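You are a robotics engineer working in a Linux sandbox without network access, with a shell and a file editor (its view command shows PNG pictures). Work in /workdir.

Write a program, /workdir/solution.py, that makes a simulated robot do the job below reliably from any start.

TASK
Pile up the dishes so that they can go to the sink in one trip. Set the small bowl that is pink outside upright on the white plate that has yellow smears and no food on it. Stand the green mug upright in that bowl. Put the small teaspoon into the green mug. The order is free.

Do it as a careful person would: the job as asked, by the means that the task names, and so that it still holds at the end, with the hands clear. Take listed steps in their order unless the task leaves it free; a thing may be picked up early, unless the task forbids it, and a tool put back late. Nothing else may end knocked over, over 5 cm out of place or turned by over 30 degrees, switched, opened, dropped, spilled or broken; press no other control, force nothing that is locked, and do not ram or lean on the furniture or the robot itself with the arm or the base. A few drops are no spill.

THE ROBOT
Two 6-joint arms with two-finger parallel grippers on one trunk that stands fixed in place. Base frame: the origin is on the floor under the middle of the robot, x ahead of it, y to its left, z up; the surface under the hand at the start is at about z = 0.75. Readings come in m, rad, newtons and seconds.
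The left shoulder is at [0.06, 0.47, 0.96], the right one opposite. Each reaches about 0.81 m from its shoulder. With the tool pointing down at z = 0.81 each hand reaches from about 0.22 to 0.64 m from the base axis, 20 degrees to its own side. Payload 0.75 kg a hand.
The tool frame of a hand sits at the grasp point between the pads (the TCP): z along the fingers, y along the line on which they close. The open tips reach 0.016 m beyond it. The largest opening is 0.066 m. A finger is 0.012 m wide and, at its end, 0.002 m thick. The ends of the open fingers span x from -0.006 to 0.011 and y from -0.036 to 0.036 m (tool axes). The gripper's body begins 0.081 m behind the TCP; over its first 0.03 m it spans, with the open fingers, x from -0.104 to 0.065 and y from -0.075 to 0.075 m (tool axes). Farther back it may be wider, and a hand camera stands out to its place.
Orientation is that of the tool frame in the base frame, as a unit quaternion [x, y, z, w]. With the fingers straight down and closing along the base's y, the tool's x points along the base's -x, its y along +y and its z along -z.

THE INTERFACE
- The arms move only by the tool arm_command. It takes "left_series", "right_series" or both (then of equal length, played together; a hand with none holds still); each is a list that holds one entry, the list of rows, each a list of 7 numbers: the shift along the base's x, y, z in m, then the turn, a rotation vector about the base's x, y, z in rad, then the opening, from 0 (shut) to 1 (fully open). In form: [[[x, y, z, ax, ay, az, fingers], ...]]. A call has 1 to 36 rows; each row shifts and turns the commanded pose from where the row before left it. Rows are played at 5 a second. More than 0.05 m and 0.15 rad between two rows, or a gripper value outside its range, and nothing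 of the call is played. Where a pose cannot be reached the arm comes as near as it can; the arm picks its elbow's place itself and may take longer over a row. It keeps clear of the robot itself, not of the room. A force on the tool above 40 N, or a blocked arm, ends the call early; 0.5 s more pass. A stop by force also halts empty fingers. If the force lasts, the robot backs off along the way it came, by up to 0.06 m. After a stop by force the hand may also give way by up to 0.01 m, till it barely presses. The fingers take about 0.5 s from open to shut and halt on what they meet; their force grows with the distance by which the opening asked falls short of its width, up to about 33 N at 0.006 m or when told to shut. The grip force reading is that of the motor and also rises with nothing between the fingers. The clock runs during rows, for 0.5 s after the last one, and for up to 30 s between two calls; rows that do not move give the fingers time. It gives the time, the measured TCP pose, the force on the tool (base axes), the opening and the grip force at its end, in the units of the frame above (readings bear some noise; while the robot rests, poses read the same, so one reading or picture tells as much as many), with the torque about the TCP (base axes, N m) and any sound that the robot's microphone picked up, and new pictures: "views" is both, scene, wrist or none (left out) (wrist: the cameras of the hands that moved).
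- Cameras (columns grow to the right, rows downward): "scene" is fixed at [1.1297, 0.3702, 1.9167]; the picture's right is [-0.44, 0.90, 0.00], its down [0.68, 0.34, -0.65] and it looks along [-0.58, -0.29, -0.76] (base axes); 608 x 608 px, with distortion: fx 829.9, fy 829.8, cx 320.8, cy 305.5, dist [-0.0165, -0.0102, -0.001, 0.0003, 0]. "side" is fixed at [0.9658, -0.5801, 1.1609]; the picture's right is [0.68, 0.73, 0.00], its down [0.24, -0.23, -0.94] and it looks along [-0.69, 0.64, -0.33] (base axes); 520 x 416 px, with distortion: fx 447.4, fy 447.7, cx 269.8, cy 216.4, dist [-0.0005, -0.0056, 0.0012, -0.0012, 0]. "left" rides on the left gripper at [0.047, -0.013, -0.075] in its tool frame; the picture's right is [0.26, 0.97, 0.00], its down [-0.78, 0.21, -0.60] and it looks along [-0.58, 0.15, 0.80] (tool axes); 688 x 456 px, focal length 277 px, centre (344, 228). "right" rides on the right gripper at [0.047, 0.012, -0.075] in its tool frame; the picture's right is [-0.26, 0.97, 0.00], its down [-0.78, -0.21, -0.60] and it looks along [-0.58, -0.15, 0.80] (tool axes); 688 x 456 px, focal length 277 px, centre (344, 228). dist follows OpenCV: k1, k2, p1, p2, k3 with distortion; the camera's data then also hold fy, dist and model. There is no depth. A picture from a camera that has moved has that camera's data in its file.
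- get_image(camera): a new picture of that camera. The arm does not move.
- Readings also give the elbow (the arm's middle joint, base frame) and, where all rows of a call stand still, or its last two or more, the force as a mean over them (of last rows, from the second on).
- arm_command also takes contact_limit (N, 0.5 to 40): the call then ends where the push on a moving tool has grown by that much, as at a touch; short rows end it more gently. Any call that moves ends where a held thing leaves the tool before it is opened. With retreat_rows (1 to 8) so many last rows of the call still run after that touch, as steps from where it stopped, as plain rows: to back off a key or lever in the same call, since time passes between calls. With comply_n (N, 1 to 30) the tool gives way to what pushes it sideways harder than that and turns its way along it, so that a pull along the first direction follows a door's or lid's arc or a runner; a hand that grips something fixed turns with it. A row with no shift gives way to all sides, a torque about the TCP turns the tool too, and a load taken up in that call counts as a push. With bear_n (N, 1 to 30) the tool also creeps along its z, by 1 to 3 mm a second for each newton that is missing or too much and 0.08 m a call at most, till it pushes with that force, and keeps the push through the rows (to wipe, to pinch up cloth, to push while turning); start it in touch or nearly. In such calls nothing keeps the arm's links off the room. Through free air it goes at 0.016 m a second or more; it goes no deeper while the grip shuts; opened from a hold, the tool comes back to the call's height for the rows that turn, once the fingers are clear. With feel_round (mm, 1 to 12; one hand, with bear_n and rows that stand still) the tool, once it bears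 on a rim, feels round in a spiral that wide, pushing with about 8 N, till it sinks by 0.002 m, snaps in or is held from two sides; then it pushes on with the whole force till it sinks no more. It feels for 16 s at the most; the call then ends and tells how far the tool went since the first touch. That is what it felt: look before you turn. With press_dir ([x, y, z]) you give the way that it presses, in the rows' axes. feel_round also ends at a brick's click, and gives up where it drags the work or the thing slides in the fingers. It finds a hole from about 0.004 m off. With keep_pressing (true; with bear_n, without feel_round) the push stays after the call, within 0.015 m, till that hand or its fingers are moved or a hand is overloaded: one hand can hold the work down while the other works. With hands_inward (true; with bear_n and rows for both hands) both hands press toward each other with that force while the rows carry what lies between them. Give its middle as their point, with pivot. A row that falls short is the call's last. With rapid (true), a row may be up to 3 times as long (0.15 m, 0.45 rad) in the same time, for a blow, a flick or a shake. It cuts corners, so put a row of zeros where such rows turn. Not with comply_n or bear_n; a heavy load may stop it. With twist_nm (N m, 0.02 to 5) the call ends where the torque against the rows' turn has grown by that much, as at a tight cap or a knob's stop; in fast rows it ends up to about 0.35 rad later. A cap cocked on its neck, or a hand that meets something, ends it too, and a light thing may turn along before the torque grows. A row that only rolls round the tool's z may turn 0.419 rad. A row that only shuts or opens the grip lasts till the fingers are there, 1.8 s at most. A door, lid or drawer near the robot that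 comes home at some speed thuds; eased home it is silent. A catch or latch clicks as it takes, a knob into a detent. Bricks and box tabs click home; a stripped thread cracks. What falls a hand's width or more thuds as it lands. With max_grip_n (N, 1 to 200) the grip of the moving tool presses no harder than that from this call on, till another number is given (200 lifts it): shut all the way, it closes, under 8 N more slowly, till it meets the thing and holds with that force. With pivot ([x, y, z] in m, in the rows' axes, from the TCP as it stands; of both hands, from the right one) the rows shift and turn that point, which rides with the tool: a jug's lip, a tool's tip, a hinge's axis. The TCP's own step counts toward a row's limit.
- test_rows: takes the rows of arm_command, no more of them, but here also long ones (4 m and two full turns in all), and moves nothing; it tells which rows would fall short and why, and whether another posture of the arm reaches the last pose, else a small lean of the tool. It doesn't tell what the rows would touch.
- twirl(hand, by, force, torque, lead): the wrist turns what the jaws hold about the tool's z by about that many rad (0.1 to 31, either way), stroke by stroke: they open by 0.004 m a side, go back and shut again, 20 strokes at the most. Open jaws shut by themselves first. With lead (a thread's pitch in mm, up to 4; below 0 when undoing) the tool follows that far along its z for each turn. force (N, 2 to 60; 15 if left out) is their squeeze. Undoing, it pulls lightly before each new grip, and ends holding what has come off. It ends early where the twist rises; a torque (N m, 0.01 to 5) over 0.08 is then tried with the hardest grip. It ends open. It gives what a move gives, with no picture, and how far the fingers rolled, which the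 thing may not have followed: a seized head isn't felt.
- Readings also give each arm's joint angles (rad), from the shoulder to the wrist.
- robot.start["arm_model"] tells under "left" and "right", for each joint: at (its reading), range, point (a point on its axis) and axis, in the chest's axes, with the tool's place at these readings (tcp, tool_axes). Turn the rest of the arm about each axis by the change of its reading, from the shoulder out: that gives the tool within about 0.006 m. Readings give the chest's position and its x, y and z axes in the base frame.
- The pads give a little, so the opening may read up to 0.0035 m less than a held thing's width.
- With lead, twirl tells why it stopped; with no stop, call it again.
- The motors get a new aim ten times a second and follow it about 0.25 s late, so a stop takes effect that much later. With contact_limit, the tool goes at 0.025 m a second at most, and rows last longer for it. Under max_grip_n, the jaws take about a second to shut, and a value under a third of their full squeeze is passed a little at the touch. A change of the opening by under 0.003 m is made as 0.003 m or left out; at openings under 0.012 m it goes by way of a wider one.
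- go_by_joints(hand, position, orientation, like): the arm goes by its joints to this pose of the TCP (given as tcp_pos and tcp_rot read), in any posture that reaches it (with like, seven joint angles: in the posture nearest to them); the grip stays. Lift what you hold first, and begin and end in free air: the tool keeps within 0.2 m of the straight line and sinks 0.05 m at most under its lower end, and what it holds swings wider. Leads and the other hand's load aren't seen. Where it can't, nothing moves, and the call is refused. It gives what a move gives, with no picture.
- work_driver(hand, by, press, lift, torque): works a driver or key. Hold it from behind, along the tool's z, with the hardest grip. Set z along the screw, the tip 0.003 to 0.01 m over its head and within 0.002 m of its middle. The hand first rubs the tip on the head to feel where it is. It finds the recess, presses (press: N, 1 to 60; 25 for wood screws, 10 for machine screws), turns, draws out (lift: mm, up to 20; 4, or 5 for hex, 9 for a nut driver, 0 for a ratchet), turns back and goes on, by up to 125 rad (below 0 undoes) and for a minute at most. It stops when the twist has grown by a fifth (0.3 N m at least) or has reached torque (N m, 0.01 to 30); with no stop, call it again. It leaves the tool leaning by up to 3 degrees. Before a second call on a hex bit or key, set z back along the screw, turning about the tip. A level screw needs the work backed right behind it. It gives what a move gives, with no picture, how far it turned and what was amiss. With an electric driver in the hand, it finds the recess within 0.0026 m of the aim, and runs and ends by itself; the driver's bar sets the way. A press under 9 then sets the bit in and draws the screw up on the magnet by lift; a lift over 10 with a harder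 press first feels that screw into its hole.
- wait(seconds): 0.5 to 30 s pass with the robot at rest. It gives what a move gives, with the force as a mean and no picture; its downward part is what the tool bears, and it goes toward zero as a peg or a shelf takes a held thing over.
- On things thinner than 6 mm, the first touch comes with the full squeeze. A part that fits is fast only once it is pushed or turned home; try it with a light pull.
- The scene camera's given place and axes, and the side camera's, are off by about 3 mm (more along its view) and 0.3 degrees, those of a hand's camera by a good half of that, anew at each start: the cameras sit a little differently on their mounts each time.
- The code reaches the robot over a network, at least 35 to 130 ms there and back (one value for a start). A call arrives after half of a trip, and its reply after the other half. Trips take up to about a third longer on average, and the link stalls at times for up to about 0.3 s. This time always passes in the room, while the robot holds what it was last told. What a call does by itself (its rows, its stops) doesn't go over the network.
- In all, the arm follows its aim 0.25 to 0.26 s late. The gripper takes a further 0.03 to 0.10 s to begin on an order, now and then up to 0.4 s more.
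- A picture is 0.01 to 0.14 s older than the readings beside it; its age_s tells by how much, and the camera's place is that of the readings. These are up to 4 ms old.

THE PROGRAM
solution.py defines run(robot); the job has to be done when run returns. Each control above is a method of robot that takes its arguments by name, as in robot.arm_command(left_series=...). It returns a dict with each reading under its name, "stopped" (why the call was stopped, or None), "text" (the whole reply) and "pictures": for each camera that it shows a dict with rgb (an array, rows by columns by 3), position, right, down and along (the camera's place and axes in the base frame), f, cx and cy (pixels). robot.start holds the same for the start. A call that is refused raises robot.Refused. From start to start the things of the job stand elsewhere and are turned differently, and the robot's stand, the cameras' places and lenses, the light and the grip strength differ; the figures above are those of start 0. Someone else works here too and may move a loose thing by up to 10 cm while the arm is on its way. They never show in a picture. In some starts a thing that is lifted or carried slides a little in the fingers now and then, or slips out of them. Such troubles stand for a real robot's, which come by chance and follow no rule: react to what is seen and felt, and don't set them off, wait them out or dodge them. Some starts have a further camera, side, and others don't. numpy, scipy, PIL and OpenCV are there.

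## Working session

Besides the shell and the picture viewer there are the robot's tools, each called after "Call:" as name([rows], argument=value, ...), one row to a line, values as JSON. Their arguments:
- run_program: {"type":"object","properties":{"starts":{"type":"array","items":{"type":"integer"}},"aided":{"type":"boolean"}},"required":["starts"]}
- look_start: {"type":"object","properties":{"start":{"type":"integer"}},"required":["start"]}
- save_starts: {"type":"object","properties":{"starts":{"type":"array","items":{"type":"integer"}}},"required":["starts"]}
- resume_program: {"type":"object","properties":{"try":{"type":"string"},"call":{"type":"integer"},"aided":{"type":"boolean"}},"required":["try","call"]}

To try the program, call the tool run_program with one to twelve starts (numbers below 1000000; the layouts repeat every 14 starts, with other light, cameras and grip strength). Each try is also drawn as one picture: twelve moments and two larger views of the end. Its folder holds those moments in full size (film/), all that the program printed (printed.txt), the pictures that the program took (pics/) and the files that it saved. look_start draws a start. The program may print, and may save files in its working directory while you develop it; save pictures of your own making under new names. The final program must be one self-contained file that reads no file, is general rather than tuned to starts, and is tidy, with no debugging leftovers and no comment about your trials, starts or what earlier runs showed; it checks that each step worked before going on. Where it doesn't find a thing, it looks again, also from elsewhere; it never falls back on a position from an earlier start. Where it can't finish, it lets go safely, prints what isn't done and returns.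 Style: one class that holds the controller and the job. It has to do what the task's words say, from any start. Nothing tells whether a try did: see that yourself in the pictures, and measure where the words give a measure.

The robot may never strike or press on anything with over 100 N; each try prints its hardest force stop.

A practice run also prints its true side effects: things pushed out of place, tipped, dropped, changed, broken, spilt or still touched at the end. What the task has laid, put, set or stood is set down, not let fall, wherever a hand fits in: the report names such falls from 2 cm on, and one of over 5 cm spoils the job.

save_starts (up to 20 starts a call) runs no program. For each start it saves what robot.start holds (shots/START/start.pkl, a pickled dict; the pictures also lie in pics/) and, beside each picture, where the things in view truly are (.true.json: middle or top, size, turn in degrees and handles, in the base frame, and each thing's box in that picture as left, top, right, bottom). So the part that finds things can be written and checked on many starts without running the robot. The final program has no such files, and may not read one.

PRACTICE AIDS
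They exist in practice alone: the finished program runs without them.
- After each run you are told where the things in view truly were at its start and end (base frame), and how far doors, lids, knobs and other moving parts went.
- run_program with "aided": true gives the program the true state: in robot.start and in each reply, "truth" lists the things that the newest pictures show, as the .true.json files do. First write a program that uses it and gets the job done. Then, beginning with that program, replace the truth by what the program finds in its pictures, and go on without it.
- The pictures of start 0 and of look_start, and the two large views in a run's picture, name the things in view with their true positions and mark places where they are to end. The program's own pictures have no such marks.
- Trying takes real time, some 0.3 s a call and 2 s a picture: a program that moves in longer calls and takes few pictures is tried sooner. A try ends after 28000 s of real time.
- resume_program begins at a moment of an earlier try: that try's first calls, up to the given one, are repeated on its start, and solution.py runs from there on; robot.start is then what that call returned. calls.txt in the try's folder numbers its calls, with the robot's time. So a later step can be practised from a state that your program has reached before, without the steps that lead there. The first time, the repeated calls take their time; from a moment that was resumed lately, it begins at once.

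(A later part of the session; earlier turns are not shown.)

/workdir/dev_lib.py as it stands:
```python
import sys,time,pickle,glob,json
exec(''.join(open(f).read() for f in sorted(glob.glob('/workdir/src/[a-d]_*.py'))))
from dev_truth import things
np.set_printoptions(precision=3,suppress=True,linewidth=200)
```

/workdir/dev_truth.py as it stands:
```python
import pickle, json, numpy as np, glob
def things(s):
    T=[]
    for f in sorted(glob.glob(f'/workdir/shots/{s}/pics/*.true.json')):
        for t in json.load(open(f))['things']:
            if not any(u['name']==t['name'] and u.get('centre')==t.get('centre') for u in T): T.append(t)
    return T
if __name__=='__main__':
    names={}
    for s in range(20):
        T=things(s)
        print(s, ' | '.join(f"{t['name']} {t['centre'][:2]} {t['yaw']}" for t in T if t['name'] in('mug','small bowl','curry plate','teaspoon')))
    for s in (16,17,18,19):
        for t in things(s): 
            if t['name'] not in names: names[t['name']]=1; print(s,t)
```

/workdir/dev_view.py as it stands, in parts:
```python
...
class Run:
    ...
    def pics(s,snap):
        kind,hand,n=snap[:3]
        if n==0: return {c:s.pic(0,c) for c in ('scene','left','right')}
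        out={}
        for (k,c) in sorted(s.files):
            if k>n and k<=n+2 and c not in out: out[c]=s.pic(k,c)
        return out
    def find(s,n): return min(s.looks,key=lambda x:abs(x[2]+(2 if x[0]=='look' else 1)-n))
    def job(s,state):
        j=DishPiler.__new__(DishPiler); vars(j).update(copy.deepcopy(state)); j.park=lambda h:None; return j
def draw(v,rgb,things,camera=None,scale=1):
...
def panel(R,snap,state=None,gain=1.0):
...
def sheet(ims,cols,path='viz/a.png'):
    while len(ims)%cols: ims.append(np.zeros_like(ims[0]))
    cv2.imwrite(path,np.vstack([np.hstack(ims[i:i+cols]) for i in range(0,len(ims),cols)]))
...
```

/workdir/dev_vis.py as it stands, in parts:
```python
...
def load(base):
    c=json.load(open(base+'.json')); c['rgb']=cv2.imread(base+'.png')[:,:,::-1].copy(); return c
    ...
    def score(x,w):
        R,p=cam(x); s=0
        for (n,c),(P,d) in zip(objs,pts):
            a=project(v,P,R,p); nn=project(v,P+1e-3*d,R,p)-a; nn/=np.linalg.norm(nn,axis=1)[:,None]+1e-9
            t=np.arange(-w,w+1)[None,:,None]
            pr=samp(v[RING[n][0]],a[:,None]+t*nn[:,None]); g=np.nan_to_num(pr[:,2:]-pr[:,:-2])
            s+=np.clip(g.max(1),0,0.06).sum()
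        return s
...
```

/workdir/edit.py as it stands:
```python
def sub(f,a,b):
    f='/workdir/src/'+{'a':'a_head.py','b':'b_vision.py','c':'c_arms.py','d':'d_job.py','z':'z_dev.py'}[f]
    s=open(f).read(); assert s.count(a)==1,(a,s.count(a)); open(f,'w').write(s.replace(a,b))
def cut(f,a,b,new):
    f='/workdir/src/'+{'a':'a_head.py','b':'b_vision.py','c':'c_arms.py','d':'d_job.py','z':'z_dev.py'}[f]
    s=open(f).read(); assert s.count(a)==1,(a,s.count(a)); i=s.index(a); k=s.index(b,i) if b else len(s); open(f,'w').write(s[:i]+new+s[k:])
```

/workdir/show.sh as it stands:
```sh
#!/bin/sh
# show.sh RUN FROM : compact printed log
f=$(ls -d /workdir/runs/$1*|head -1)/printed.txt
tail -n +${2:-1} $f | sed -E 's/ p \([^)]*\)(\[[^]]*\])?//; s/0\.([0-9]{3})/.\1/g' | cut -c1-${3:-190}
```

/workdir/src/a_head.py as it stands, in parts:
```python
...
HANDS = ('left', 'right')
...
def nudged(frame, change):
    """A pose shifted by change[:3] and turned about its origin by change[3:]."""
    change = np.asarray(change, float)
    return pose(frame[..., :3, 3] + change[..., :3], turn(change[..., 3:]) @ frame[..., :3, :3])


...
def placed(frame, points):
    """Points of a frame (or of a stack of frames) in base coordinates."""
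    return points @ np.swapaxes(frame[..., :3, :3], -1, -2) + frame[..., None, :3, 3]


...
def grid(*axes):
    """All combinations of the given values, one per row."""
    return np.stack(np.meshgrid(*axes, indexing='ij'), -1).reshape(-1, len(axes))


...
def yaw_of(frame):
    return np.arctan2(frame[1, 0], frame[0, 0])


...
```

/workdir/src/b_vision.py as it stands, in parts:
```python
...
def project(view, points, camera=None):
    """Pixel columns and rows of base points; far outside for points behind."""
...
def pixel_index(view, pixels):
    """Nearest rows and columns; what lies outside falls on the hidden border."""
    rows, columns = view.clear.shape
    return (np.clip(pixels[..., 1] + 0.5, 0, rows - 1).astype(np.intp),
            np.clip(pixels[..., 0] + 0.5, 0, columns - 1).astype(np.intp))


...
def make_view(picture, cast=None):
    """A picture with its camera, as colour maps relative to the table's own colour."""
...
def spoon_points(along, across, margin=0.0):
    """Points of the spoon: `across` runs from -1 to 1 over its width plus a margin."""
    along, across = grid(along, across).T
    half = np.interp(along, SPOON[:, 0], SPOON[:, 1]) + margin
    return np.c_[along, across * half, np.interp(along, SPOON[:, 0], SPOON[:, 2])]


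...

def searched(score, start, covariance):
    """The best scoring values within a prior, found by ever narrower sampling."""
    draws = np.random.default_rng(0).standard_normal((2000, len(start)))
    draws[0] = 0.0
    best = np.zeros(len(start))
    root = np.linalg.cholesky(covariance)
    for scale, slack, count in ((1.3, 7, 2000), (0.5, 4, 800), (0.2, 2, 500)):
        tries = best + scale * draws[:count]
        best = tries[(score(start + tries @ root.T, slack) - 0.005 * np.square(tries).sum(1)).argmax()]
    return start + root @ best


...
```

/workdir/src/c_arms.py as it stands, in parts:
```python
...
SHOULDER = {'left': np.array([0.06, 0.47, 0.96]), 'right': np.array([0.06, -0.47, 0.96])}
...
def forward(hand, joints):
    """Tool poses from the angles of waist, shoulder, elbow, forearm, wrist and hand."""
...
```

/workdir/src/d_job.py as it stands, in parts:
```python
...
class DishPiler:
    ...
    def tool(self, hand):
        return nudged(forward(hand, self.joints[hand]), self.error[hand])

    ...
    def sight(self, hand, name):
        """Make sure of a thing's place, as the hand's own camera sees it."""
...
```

View /workdir/viz/a.png

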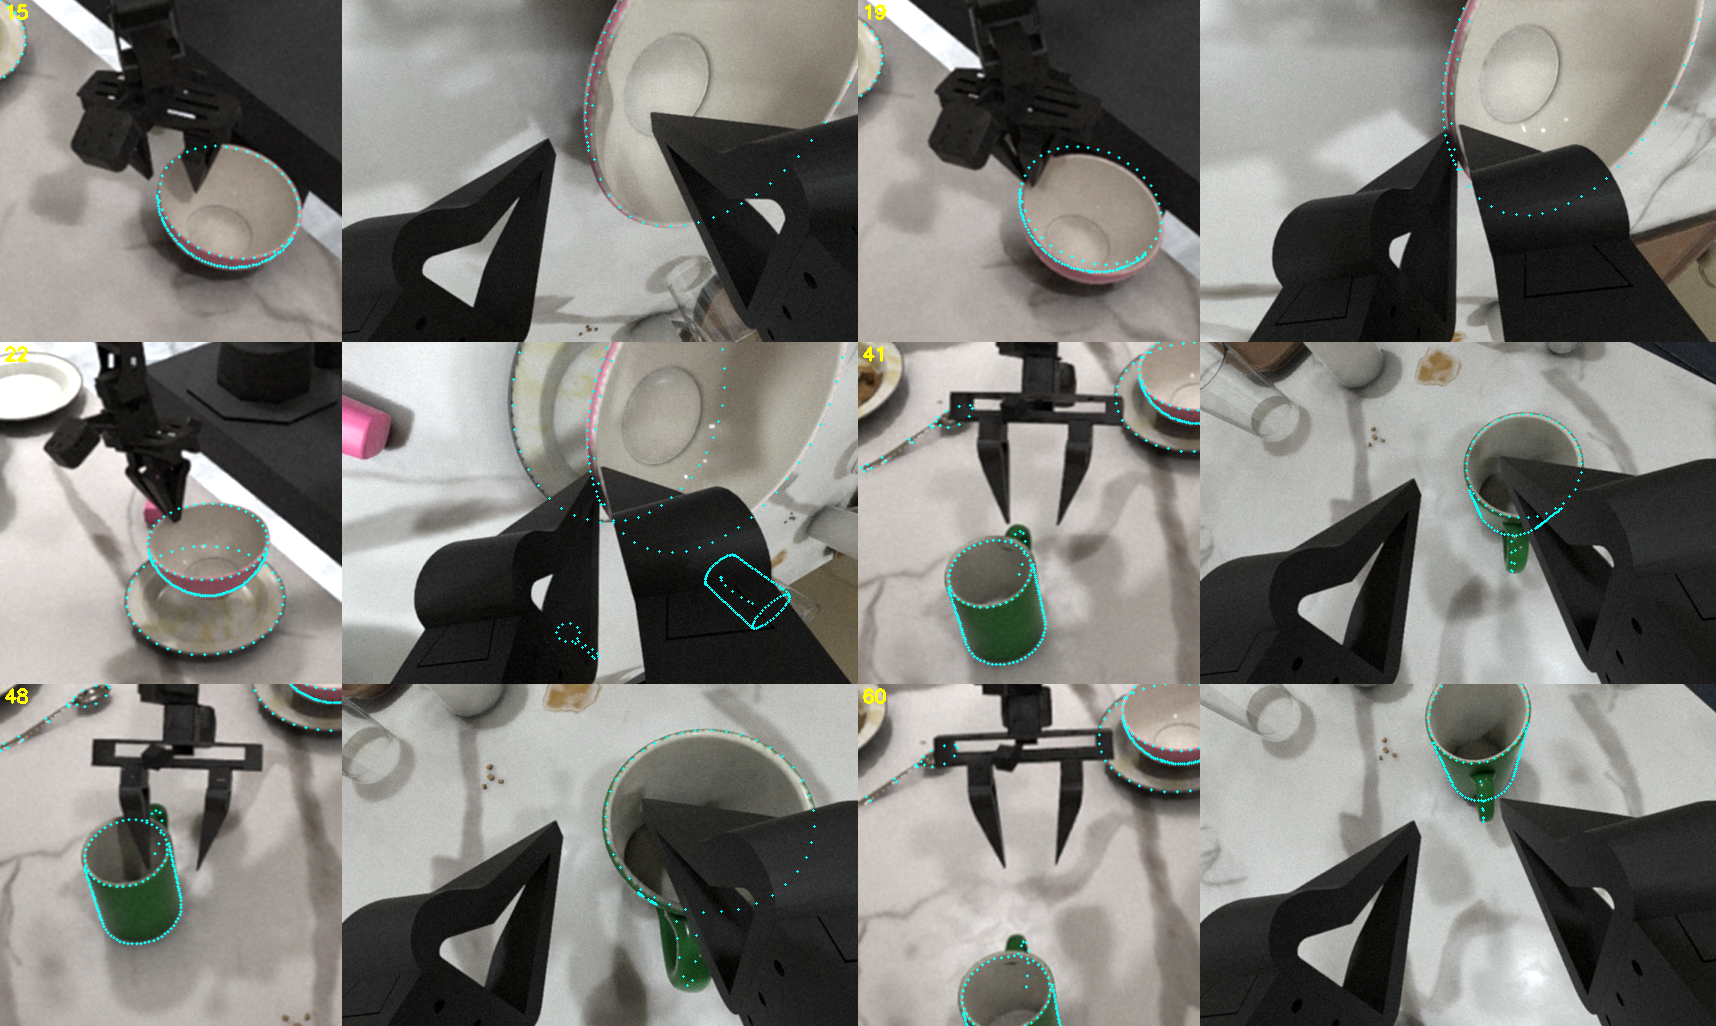

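```bash
cd /workdir; python - <<'E'
from dev_lib import *
for R in sorted(glob.glob('runs/0*')):
    try: log,snaps=pickle.load(open(R+'/log.pkl','rb'))
    except Exception as e: continue
    out=[];last=None
    for n,name,kw,rep in log:
        if 'clock' not in rep: continue
        for h in HANDS:
            if h+'_series' in kw and kw[h+'_series'][0][-1][6]==0:
                v=(round(rep[h+'_finger_gap']*1000,1),round(rep[h+'_finger_force']))
                if last is None or abs(v[0]-last[0])>0.25 or abs(v[1]-last[1])>1: out.append((n,h[0])+v); last=v
    print(R,out)
E
sed -n 1,3p runs/010_start8/calls.txt; python - <<'E'
import pickle
log,snaps=pickle.load(open('/workdir/runs/010_start8/log.pkl','rb'))
for n,name,kw,rep in log:
    if n in (17,50,51): print(rep['text'][:900]); print([ (t['name'],t['centre'],t['tilt']) for t in (rep.get('truth') or []) if t['name'] in('mug','small bowl')])
print({k:(v if k not in('truth','text') else '') for k,v in log[0][3]['arm_model']['right'].items()})
E
```

```text
runs/007_start10 [(22, 'r', 10.4, 33), (44, 'r', 10.9, 33), (45, 'r', 11.2, 33), (46, 'r', 12.0, 33), (47, 'r', 12.3, 33), (64, 'r', 3.4, 33)]
runs/008_start10 [(14, 'r', 9.8, 33)]
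runs/009_start10 [(15, 'r', 10.1, 33), (57, 'r', 5.0, 33), (102, 'r', 7.0, 33)]
runs/009_start5 [(14, 'l', 9.7, 33), (21, 'l', 9.4, 33), (52, 'r', 5.7, 33), (100, 'r', 6.9, 33), (155, 'r', 0.0, 26)]
runs/010_start0 [(14, 'l', 9.4, 33), (45, 'l', 4.7, 33)]
runs/010_start2 [(14, 'r', 9.2, 33), (46, 'r', 6.5, 33), (47, 'r', 6.1, 33)]
runs/010_start4 [(21, 'l', 10.1, 26), (25, 'l', 9.9, 28), (34, 'l', 9.9, 26), (54, 'l', 4.8, 27)]
runs/010_start8 [(16, 'r', 9.4, 33), (17, 'r', 3.8, 6), (20, 'r', 2.9, 33), (49, 'r', 9.6, 34), (50, 'r', 5.9, 33), (51, 'r', 0.0, 24)]
1 4.6 s arm_command
2 7.8 s arm_command
3 7.8 s get_image
clock: 27.7
left_tcp_pos: [0.2501, 0.4694, 1.0962]
left_tcp_rot: [0.001, 1.0, 0.0, 0.0]
left_contact_force: [4.1, -0.4, 1.0]
left_wrist_torque: [-0.06, 0.06, 0.02]
left_finger_gap: 0.066
left_finger_force: 0.1
left_joint angles: [0.003, -0.548, 0.0, 1.955, 0.0, 1.737, 0.0]
left_elbow: [-0.046, 0.4698, 1.247]
right_tcp_pos: [0.2977, 0.0854, 0.8377]
right_tcp_rot: [-0.121, 0.978, 0.163, -0.039]
right_contact_force: [-1.0, 0.7, -10.0]
right_wrist_torque: [0.2, -0.19, -0.09]
right_finger_gap: 0.0038
right_finger_force: 5.7
right_joint angles: [1.084, 0.878, 0.0, 0.962, 0.283, 1.091, 0.731]
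right_elbow: [0.186, -0.2319, 1.106]
right joints allow a turn about the tool's z of: [2.269, -3.665]
chest position: [-0.0, 0.0001, 0.9601]
chest axes: [[1.0, 0.0, 0.0], [0.0, 1.0, 0.0], [0.0, 0.0, 1.0]]
[('small bowl', [0.276, 0.144, 0.786], 9), ('mug', [0.648, -0.099, 0.797], 0), ('mug', [0.665, 0.225, 0.797], 0)]
clock: 72.2
left_tcp_pos: [0.2495, 0.4696, 1.0972]
left_tcp_rot: [0.001, 1.0, 0.0, 0.003]
left_contact_force: [1.6, 0.0, 0.6]
left_wrist_torque: [-0.01, 0.0, 0.02]
left_finger_gap: 0.066
left_finger_force: 0.0
left_joint angles: [0.002, -0.553, 0.0, 1.955, 0.0, 1.735, 0.0]
left_elbow: [-0.047, 0.4698, 1.246]
right_tcp_pos: [0.624, -0.0734, 0.8523]
right_tcp_rot: [0.828, 0.383, 0.36, -0.196]
right_contact_force: [2.7, 1.8, -11.2]
right_wrist_torque: [0.2, -0.18, -0.24]
right_finger_gap: 0.0059
right_finger_force: 33.1
right_joint angles: [0.527, 0.902, 0.0, 1.061, 0.698, 0.476, 2.286]
right_elbow: [0.2948, -0.333, 1.0989]
right joints allow a turn about the tool's z of: [0.698, -5.236]
chest position: [0.0001, 0.0001, 0.9601]
chest axes: [[1.0, 0.0, -0.0001], [0.0, 1.0, 0.0], [0.0001, 0.0, 1.0]]
[('small bowl', [0.339, -0.219, 0.786], 0), ('mug', [0.643, -0.094, 0.802], 9), ('mug', [0.665, 0.225, 0.797], 0)]
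clock: 74.1
left_tcp_pos: [0.2495, 0.4696, 1.0972]
left_tcp_rot: [0.001, 1.0, 0.0, 0.003]
left_contact_force: [1.4, -0.2, -0.1]
left_wrist_torque: [-0.02, -0.02, 0.03]
left_finger_gap: 0.066
left_finger_force: 0.0
left_joint angles: [0.002, -0.553, 0.0, 1.955, 0.0, 1.735, 0.0]
left_elbow: [-0.047, 0.4698, 1.246]
right_tcp_pos: [0.6341, -0.0677, 0.8891]
right_tcp_rot: [0.815, 0.384, 0.389, -0.194]
right_contact_force: [-8.4, -3.6, -1.2]
right_wrist_torque: [0.19, -0.26, -0.22]
right_finger_gap: 0.0
right_finger_force: 23.8
right_joint angles: [0.531, 0.873, 0.0, 1.018, 0.668, 0.478, 2.311]
right_elbow: [0.2911, -0.3339, 1.107]
right joints allow a turn about the tool's z of: [0.698, -5.236]
chest position: [-0.0, 0.0001, 0.9601]
chest axes: [[1.0, 0.0, 0.0], [0.0, 1.0, 0.0], [0.0, 0.0, 1.0]]
stopped in row 4 (right hand): the held thing left the tool; the commanded pose is now the measure
[('small bowl', [0.339, -0.219, 0.786], 0), ('mug', [0.642, -0.084, 0.797], 0), ('mug', [0.665, 0.225, 0.797], 0)]
{'at': [0.71419, 0.15062, 0.0, 1.47568, 0.00157, 1.52681, 0.71349], 'range': [[-3.05433, 3.05433], [-1.81514, 1.22173], [0.0, 0.0], [0.03491, 3.10669], [-3.05433, 3.05433], [-1.8326, 2.19911], [-3.05433, 3.05433]], 'point': [[0.06, -0.47, -0.048], [0.06, -0.47, 0.0], [0.06, -0.47, 0.0], [0.1385, -0.402, 0.2877], [0.2894, -0.2711, 0.2766], [0.3648, -0.2057, 0.271], [0.3638, -0.2064, 0.1663]], 'axis': [[0.0, 0.0, 1.0], [-0.6551, 0.7556, 0.0], [0.0, 0.0, 0.0], [-0.6551, 0.7556, 0.0], [0.7544, 0.654, -0.0555], [-0.655, 0.7556, 0.0016], [-0.0097, -0.0063, -0.9999]], 'slides': [False, False, False, False, False, False, False], 'tcp': [0.3629, -0.207, 0.0713], 'tool_axes': [[-1.0, 0.0001, 0.0089], [0.0, 1.0, -0.0063], [-0.0089, -0.0063, -0.9999]]}
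```

```bash
cd /workdir; cat dev_lib.py; cat dev_plan.py; python - <<'E'
from dev_lib import *
import json
for s in range(14):
    T=json.load(open(glob.glob(f'shots/{s}/**/*scene*.true.json',recursive=True)[0]))
    T=T['things'] if isinstance(T,dict) else T
    out=[]
    for nm in('curry plate','small bowl','mug','teaspoon'):
        t=[t for t in T if t['name']==nm][0]; c=np.array(t['centre'])
        d=min(np.linalg.norm((c-SHOULDER[h])[:2]) for h in HANDS)
        out.append('%s (%.2f %.2f) d%.2f y%4d'%(nm[:5],c[0],c[1],d,t['yaw']))
    print(s,' | '.join(out))
E
```

```text
import sys,time,pickle,glob,json
exec(''.join(open(f).read() for f in sorted(glob.glob('/workdir/src/[a-d]_*.py'))))
from dev_truth import things
np.set_printoptions(precision=3,suppress=True,linewidth=200)
from dev_lib import *
class R: pass
print(forward('right',PARKED))
for s in map(int,sys.argv[1:]):
    r=R(); r.start=pickle.load(open(f'shots/{s}/start.pkl','rb'))
    r.get_image=lambda camera: r.start
    j=DishPiler(r); j.park=lambda h:None; t0=time.time(); j.survey(); t1=time.time()
    for h in HANDS: seen=j.look(h); print(s,h,seen.in_wrist,j.error[h][:3]*1000,np.degrees(j.error[h][3:]))
    t2=time.time(); print('  clutter',j.clutter[1:,:3].round(2).tolist())
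    for n in ('bowl','mug','spoon'):
        for k in range(3):
            try: p=j.plan(n)
            except RuntimeError as e: print('  ',e); break
            a=j.things[n]@p.hold; b=p.goal@p.hold
            print('  ',n,p.hand,'%.2f'%p.cost,'direct' if p.direct else 'RELAY %s'%p.goal[:2,3],'tilt %.0f %.0f'%(180-tilt_of(a),180-tilt_of(b)),j.solve(p.hand,a).round(1),j.solve(p.hand,b).round(1))
            j.things[n]=p.goal
            if p.direct: break
    print('  times %.1f %.1f %.1f'%(t1-t0,t2-t1,time.time()-t2))
0 curry (0.29 -0.05) d0.48 y  93 | small (0.43 0.22) d0.44 y-115 | mug (0.49 0.01) d0.63 y-168 | teasp (0.64 -0.11) d0.69 y-123
1 curry (0.35 -0.16) d0.42 y -64 | small (0.32 0.14) d0.42 y-136 | mug (0.61 -0.07) d0.68 y-130 | teasp (0.61 -0.24) d0.60 y -27
2 curry (0.30 -0.20) d0.36 y 100 | small (0.35 0.04) d0.52 y  40 | mug (0.47 0.06) d0.58 y  86 | teasp (0.62 -0.11) d0.66 y-156
3 curry (0.37 -0.14) d0.45 y  12 | small (0.28 0.18) d0.36 y-153 | mug (0.50 0.17) d0.54 y 166 | teasp (0.64 -0.21) d0.63 y-174
4 curry (0.35 -0.03) d0.53 y   2 | small (0.41 0.22) d0.43 y  51 | mug (0.59 0.11) d0.64 y -91 | teasp (0.54 -0.09) d0.61 y-175
5 curry (0.38 -0.11) d0.48 y-100 | small (0.39 0.25) d0.40 y  11 | mug (0.45 0.08) d0.55 y  -3 | teasp (0.62 -0.11) d0.67 y   7
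6 curry (0.29 -0.01) d0.52 y -61 | small (0.33 0.24) d0.35 y  34 | mug (0.66 0.15) d0.68 y  59 | teasp (0.58 -0.07) d0.65 y-107
7 curry (0.29 -0.12) d0.42 y-103 | small (0.26 0.15) d0.37 y 169 | mug (0.52 0.14) d0.56 y  76 | teasp (0.58 -0.16) d0.60 y -47
8 curry (0.34 -0.22) d0.37 y-120 | small (0.28 0.15) d0.39 y  94 | mug (0.65 -0.10) d0.70 y-139 | teasp (0.62 -0.37) d0.57 y-177
9 curry (0.30 -0.18) d0.38 y -85 | small (0.33 0.20) d0.38 y -44 | mug (0.57 0.01) d0.69 y  92 | teasp (0.56 -0.21) d0.56 y  66
10 curry (0.34 -0.30) d0.33 y  53 | small (0.28 -0.03) d0.49 y  32 | mug (0.52 -0.23) d0.52 y -90 | teasp (0.62 -0.24) d0.60 y  98
11 curry (0.30 -0.10) d0.44 y  79 | small (0.42 0.14) d0.49 y  34 | mug (0.64 0.09) d0.70 y-134 | teasp (0.53 -0.12) d0.58 y  50
12 curry (0.29 -0.09) d0.45 y -72 | small (0.43 0.15) d0.49 y 103 | mug (0.52 -0.06) d0.61 y -84 | teasp (0.65 -0.12) d0.69 y -19
13 curry (0.34 -0.07) d0.49 y-178 | small (0.34 0.23) d0.37 y  90 | mug (0.58 0.10) d0.64 y-122 | teasp (0.62 -0.20) d0.62 y-177
```

```bash
cd /workdir; ./show.sh 009_start10 1 120 | grep -n " s" | head -30; python - <<'E'
from dev_view import *
for t in ('009_start10','009_start5'):
    R=Run(t); print(t,[(x[2]+2,x[0],x[4]['held'].name if x[4]['held'] else None) for x in R.looks])
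E
```

```text
3:3 10s SURVEY m (.519 -.218 .750 t0)[-5 -6 1 T0] b (.272 -.037 .750 t0)[-6 -4 0 T0] s (.611 -.248 .750 t0)[-5 -3 0 T0]
14:41 49s SURVEY m (.519 -.218 .750 t0)[-5 -6 1 T0] b (.333 -.305 .755 t0)[-7 -4 -0 T0] s (.610 -.247 .750 t0)[-6 -2 0 T0]
25:83 96s SURVEY m (.332 -.303 .769 t1)[-11 -5 -4 T3] b (.334 -.311 .755 t0)[-7 -4 -0 T0] s (.611 -.248 .750 t0)[-5 -3 0 T0
26:PLAN spoon right 0.36 direct tilt 18 54
009_start10 [(2, 'look', None), (2, 'look', None), (4, 'survey', None), (6, 'look', None), (10, 'look', None), (14, 'look', None), (19, 'look', 'bowl'), (22, 'look', 'bowl'), (25, 'look', 'bowl'), (29, 'look', 'bowl'), (32, 'look', 'bowl'), (42, 'survey', None), (44, 'look', None), (51, 'look', None), (56, 'look', None), (61, 'look', 'mug'), (64, 'look', 'mug'), (68, 'look', 'mug'), (72, 'look', 'mug'), (75, 'look', 'mug'), (84, 'survey', None), (86, 'look', None), (91, 'look', None), (105, 'look', 'spoon'), (108, 'look', 'spoon'), (112, 'look', 'spoon'), (115, 'look', 'spoon'), (120, 'look', 'spoon'), (131, 'survey', None), (132, 'survey', None)]
009_start5 [(2, 'look', None), (2, 'look', None), (4, 'survey', None), (6, 'look', None), (9, 'look', None), (13, 'look', None), (17, 'look', 'bowl'), (20, 'look', 'bowl'), (25, 'look', 'bowl'), (29, 'look', 'bowl'), (39, 'survey', None), (41, 'look', None), (46, 'look', None), (51, 'look', None), (56, 'look', 'mug'), (59, 'look', 'mug'), (62, 'look', 'mug'), (66, 'look', 'mug'), (69, 'look', 'mug'), (79, 'survey', None), (81, 'look', None), (87, 'look', None), (90, 'look', None), (104, 'look', 'spoon'), (107, 'look', 'spoon'), (110, 'look', 'spoon'), (114, 'look', 'spoon'), (118, 'look', 'spoon'), (129, 'survey', None), (131, 'look', None), (134, 'look', None), (137, 'look', None), (141, 'look', None), (144, 'look',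 None), (158, 'look', 'spoon')]
```

```bash
cd /workdir; python - <<'E'
from dev_view import *
ims=[]
for t,ns in (('009_start10',(91,105,108,115)),('009_start5',(90,104,107,114))):
    R=Run(t)
    for n in ns:
        s=R.find(n); ims.append(panel(R,s,gain=1.25))
sheet(ims,2)
E
```

```text
(no output)
```

View /workdir/viz/a.png

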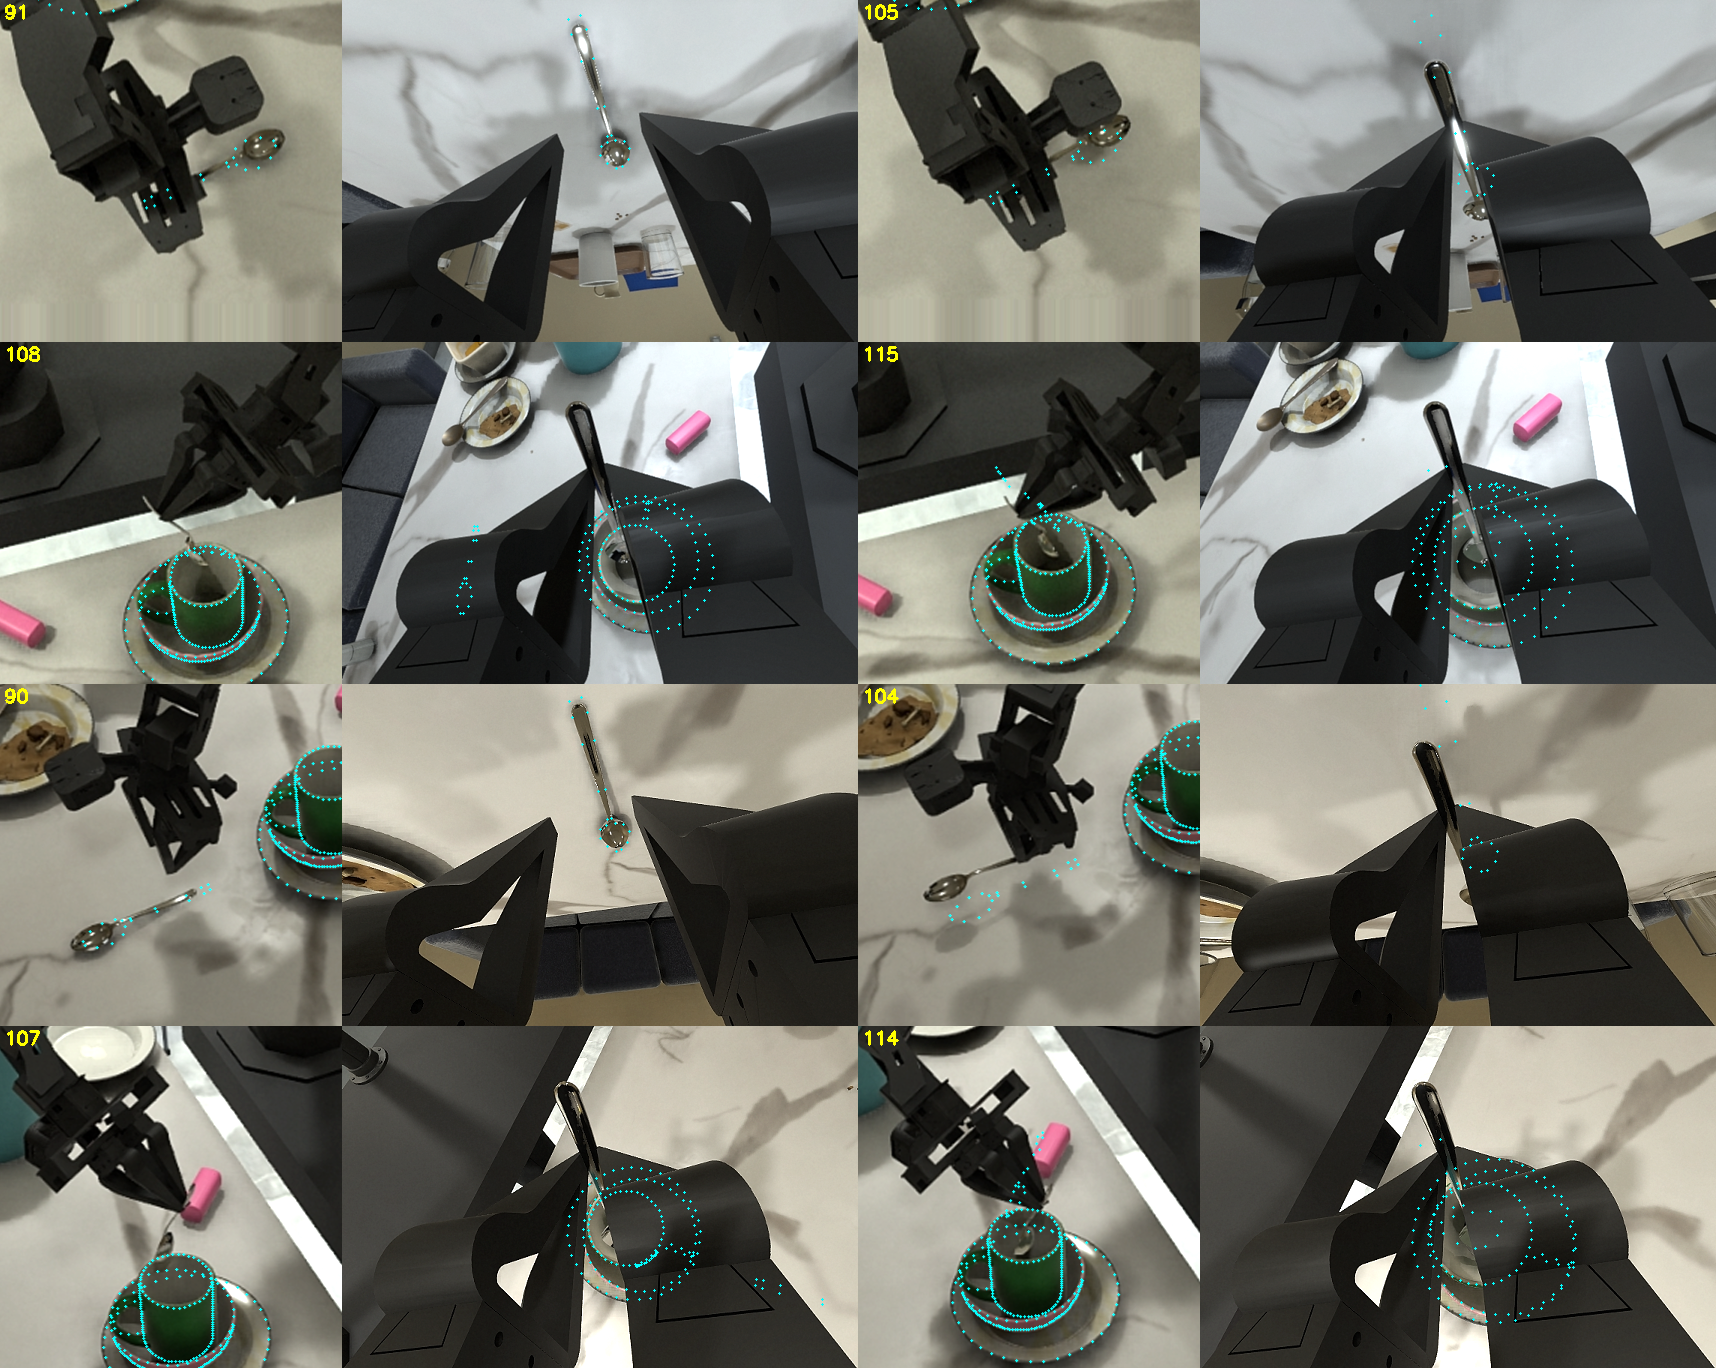

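```bash
cd /workdir; python - <<'E'
from edit import *
sub('b','''def searched(score, start, covariance):''','''def spoon_match(view, frames, camera=None, slack=0):
    """How well the spoon stands out from the ground on both sides of it (-1 to 1), and the share of it in sight."""
    along = np.arange(-0.069, 0.07, 0.003)

    def sample(across, margin):
        index = pixel_index(view, project(view, placed(frames, spoon_points(along, across, margin)), camera))
        shape = frames.shape[:-2] + (len(along), len(across))
        return view.maps['dark'][index].reshape(shape), view.open_to['dark'][index].reshape(shape)

    inside = sample((-0.7, 0.0, 0.7), 0.0)[0]
    sides, shown = sample((-1, 1), 0.005)
    contrast = np.clip((np.abs(inside[..., None] - sides[..., None, :]) - 0.03) / 0.1, 0, 1).mean((-2, -1))
    weights = shown.all(-1) / len(along)
    return (weights * (2 * contrast - 1)).sum(-1), weights.sum(-1)


def searched(score, start, covariance):''')
E
cat > dev_s1.py <<'E'
from dev_view import *
def best(score,frame,stages):
    for axes in stages:
        moves=grid(*axes); sc=score(nudged(frame,moves)); frame=nudged(frame,moves[np.argsort(sc)[-4:]].mean(0))
    return frame
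ims=[]
for t,ns in (('009_start10',(86,91)),('009_start5',(81,87,90)),('010_start0',(69,77)),('010_start2',(70,78)),('010_start4',(81,85,88,92,106,112))):
    R=Run(t); sp=[x for x in R.looks if x[0]=='survey' and 'spoon' in x[4]['things']][0][4]['things']['spoon']
    for n in ns:
        s=R.find(n); kind,hand,_,before,after,truth=s; P=R.pics(s); j=R.job(after)
        w=make_view(P[hand],j.casts[hand]); w.camera=j.tool(hand)@np.linalg.inv(forward(hand,j.joints[hand]))@w.camera
        t0=time.time()
        f=best(lambda F:spoon_match(w,F)[0],sp,[[np.arange(-8,9)*0.003]*2+[[0.],[0.],[0.],np.arange(-4,5)*0.04],[np.arange(-3,4)*0.001]*2+[[0.],[0.],[0.],np.arange(-3,4)*0.015]])
        sc=spoon_match(w,f); sv=make_view(P['scene'],j.casts['scene'])
        print(t,n,np.round(1000*(f[:2,3]-sp[:2,3])),'%.1f'%np.degrees(yaw_of(f@np.linalg.inv(sp))),np.round(sc,2),'scene',np.round(spoon_match(sv,sp),2),'%.2f'%(time.time()-t0))
        im=draw(w,P[hand]['rgb'],{'spoon':f})[:300,170:520]; cv2.putText(im,str(n),(4,18),0,0.6,(0,255,255),2); ims.append(im)
sheet(ims,5)
E
python dev_s1.py
```

```text
009_start10 86 [  3. -18.] 1.0 [0.54 0.83] scene [0.32 0.51] 0.08
009_start10 91 [  3. -19.] -0.5 [0.47 0.98] scene [0.37 0.66] 0.05
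009_start5 81 [-17.  -1.] -3.2 [0.64 0.83] scene [0.21 1.  ] 0.05
009_start5 87 [-18.  -2.] -1.6 [0.79 0.87] scene [0.2 1. ] 0.05
009_start5 90 [-21.  -2.] -3.4 [0.84 0.96] scene [0.21 1.  ] 0.05
010_start0 69 [-13. -12.] -5.6 [0.55 0.68] scene [0.73 1.  ] 0.04
010_start0 77 [-13. -12.] -4.9 [0.58 0.68] scene [0.7 1. ] 0.05
010_start2 70 [-16.  -2.] 0.4 [0.58 0.7 ] scene [0.47 0.96] 0.05
010_start2 78 [-17.  -3.] -0.4 [0.56 0.7 ] scene [0.46 0.96] 0.05
010_start4 81 [4. 9.] -1.9 [0.59 0.89] scene [0.8 1. ] 0.06
010_start4 85 [5. 7.] 0.1 [0.69 0.85] scene [0.79 0.98] 0.05
010_start4 88 [5. 7.] 0.5 [0.62 0.77] scene [0.81 1.  ] 0.05
010_start4 92 [2. 7.] 0.7 [0.62 0.72] scene [0.77 0.94] 0.05
010_start4 106 [5. 7.] -0.3 [0.7  0.85] scene [0.78 0.98] 0.05
010_start4 112 [ 6. 12.] -4.5 [0.6  0.81] scene [0.73 0.91] 0.05
```

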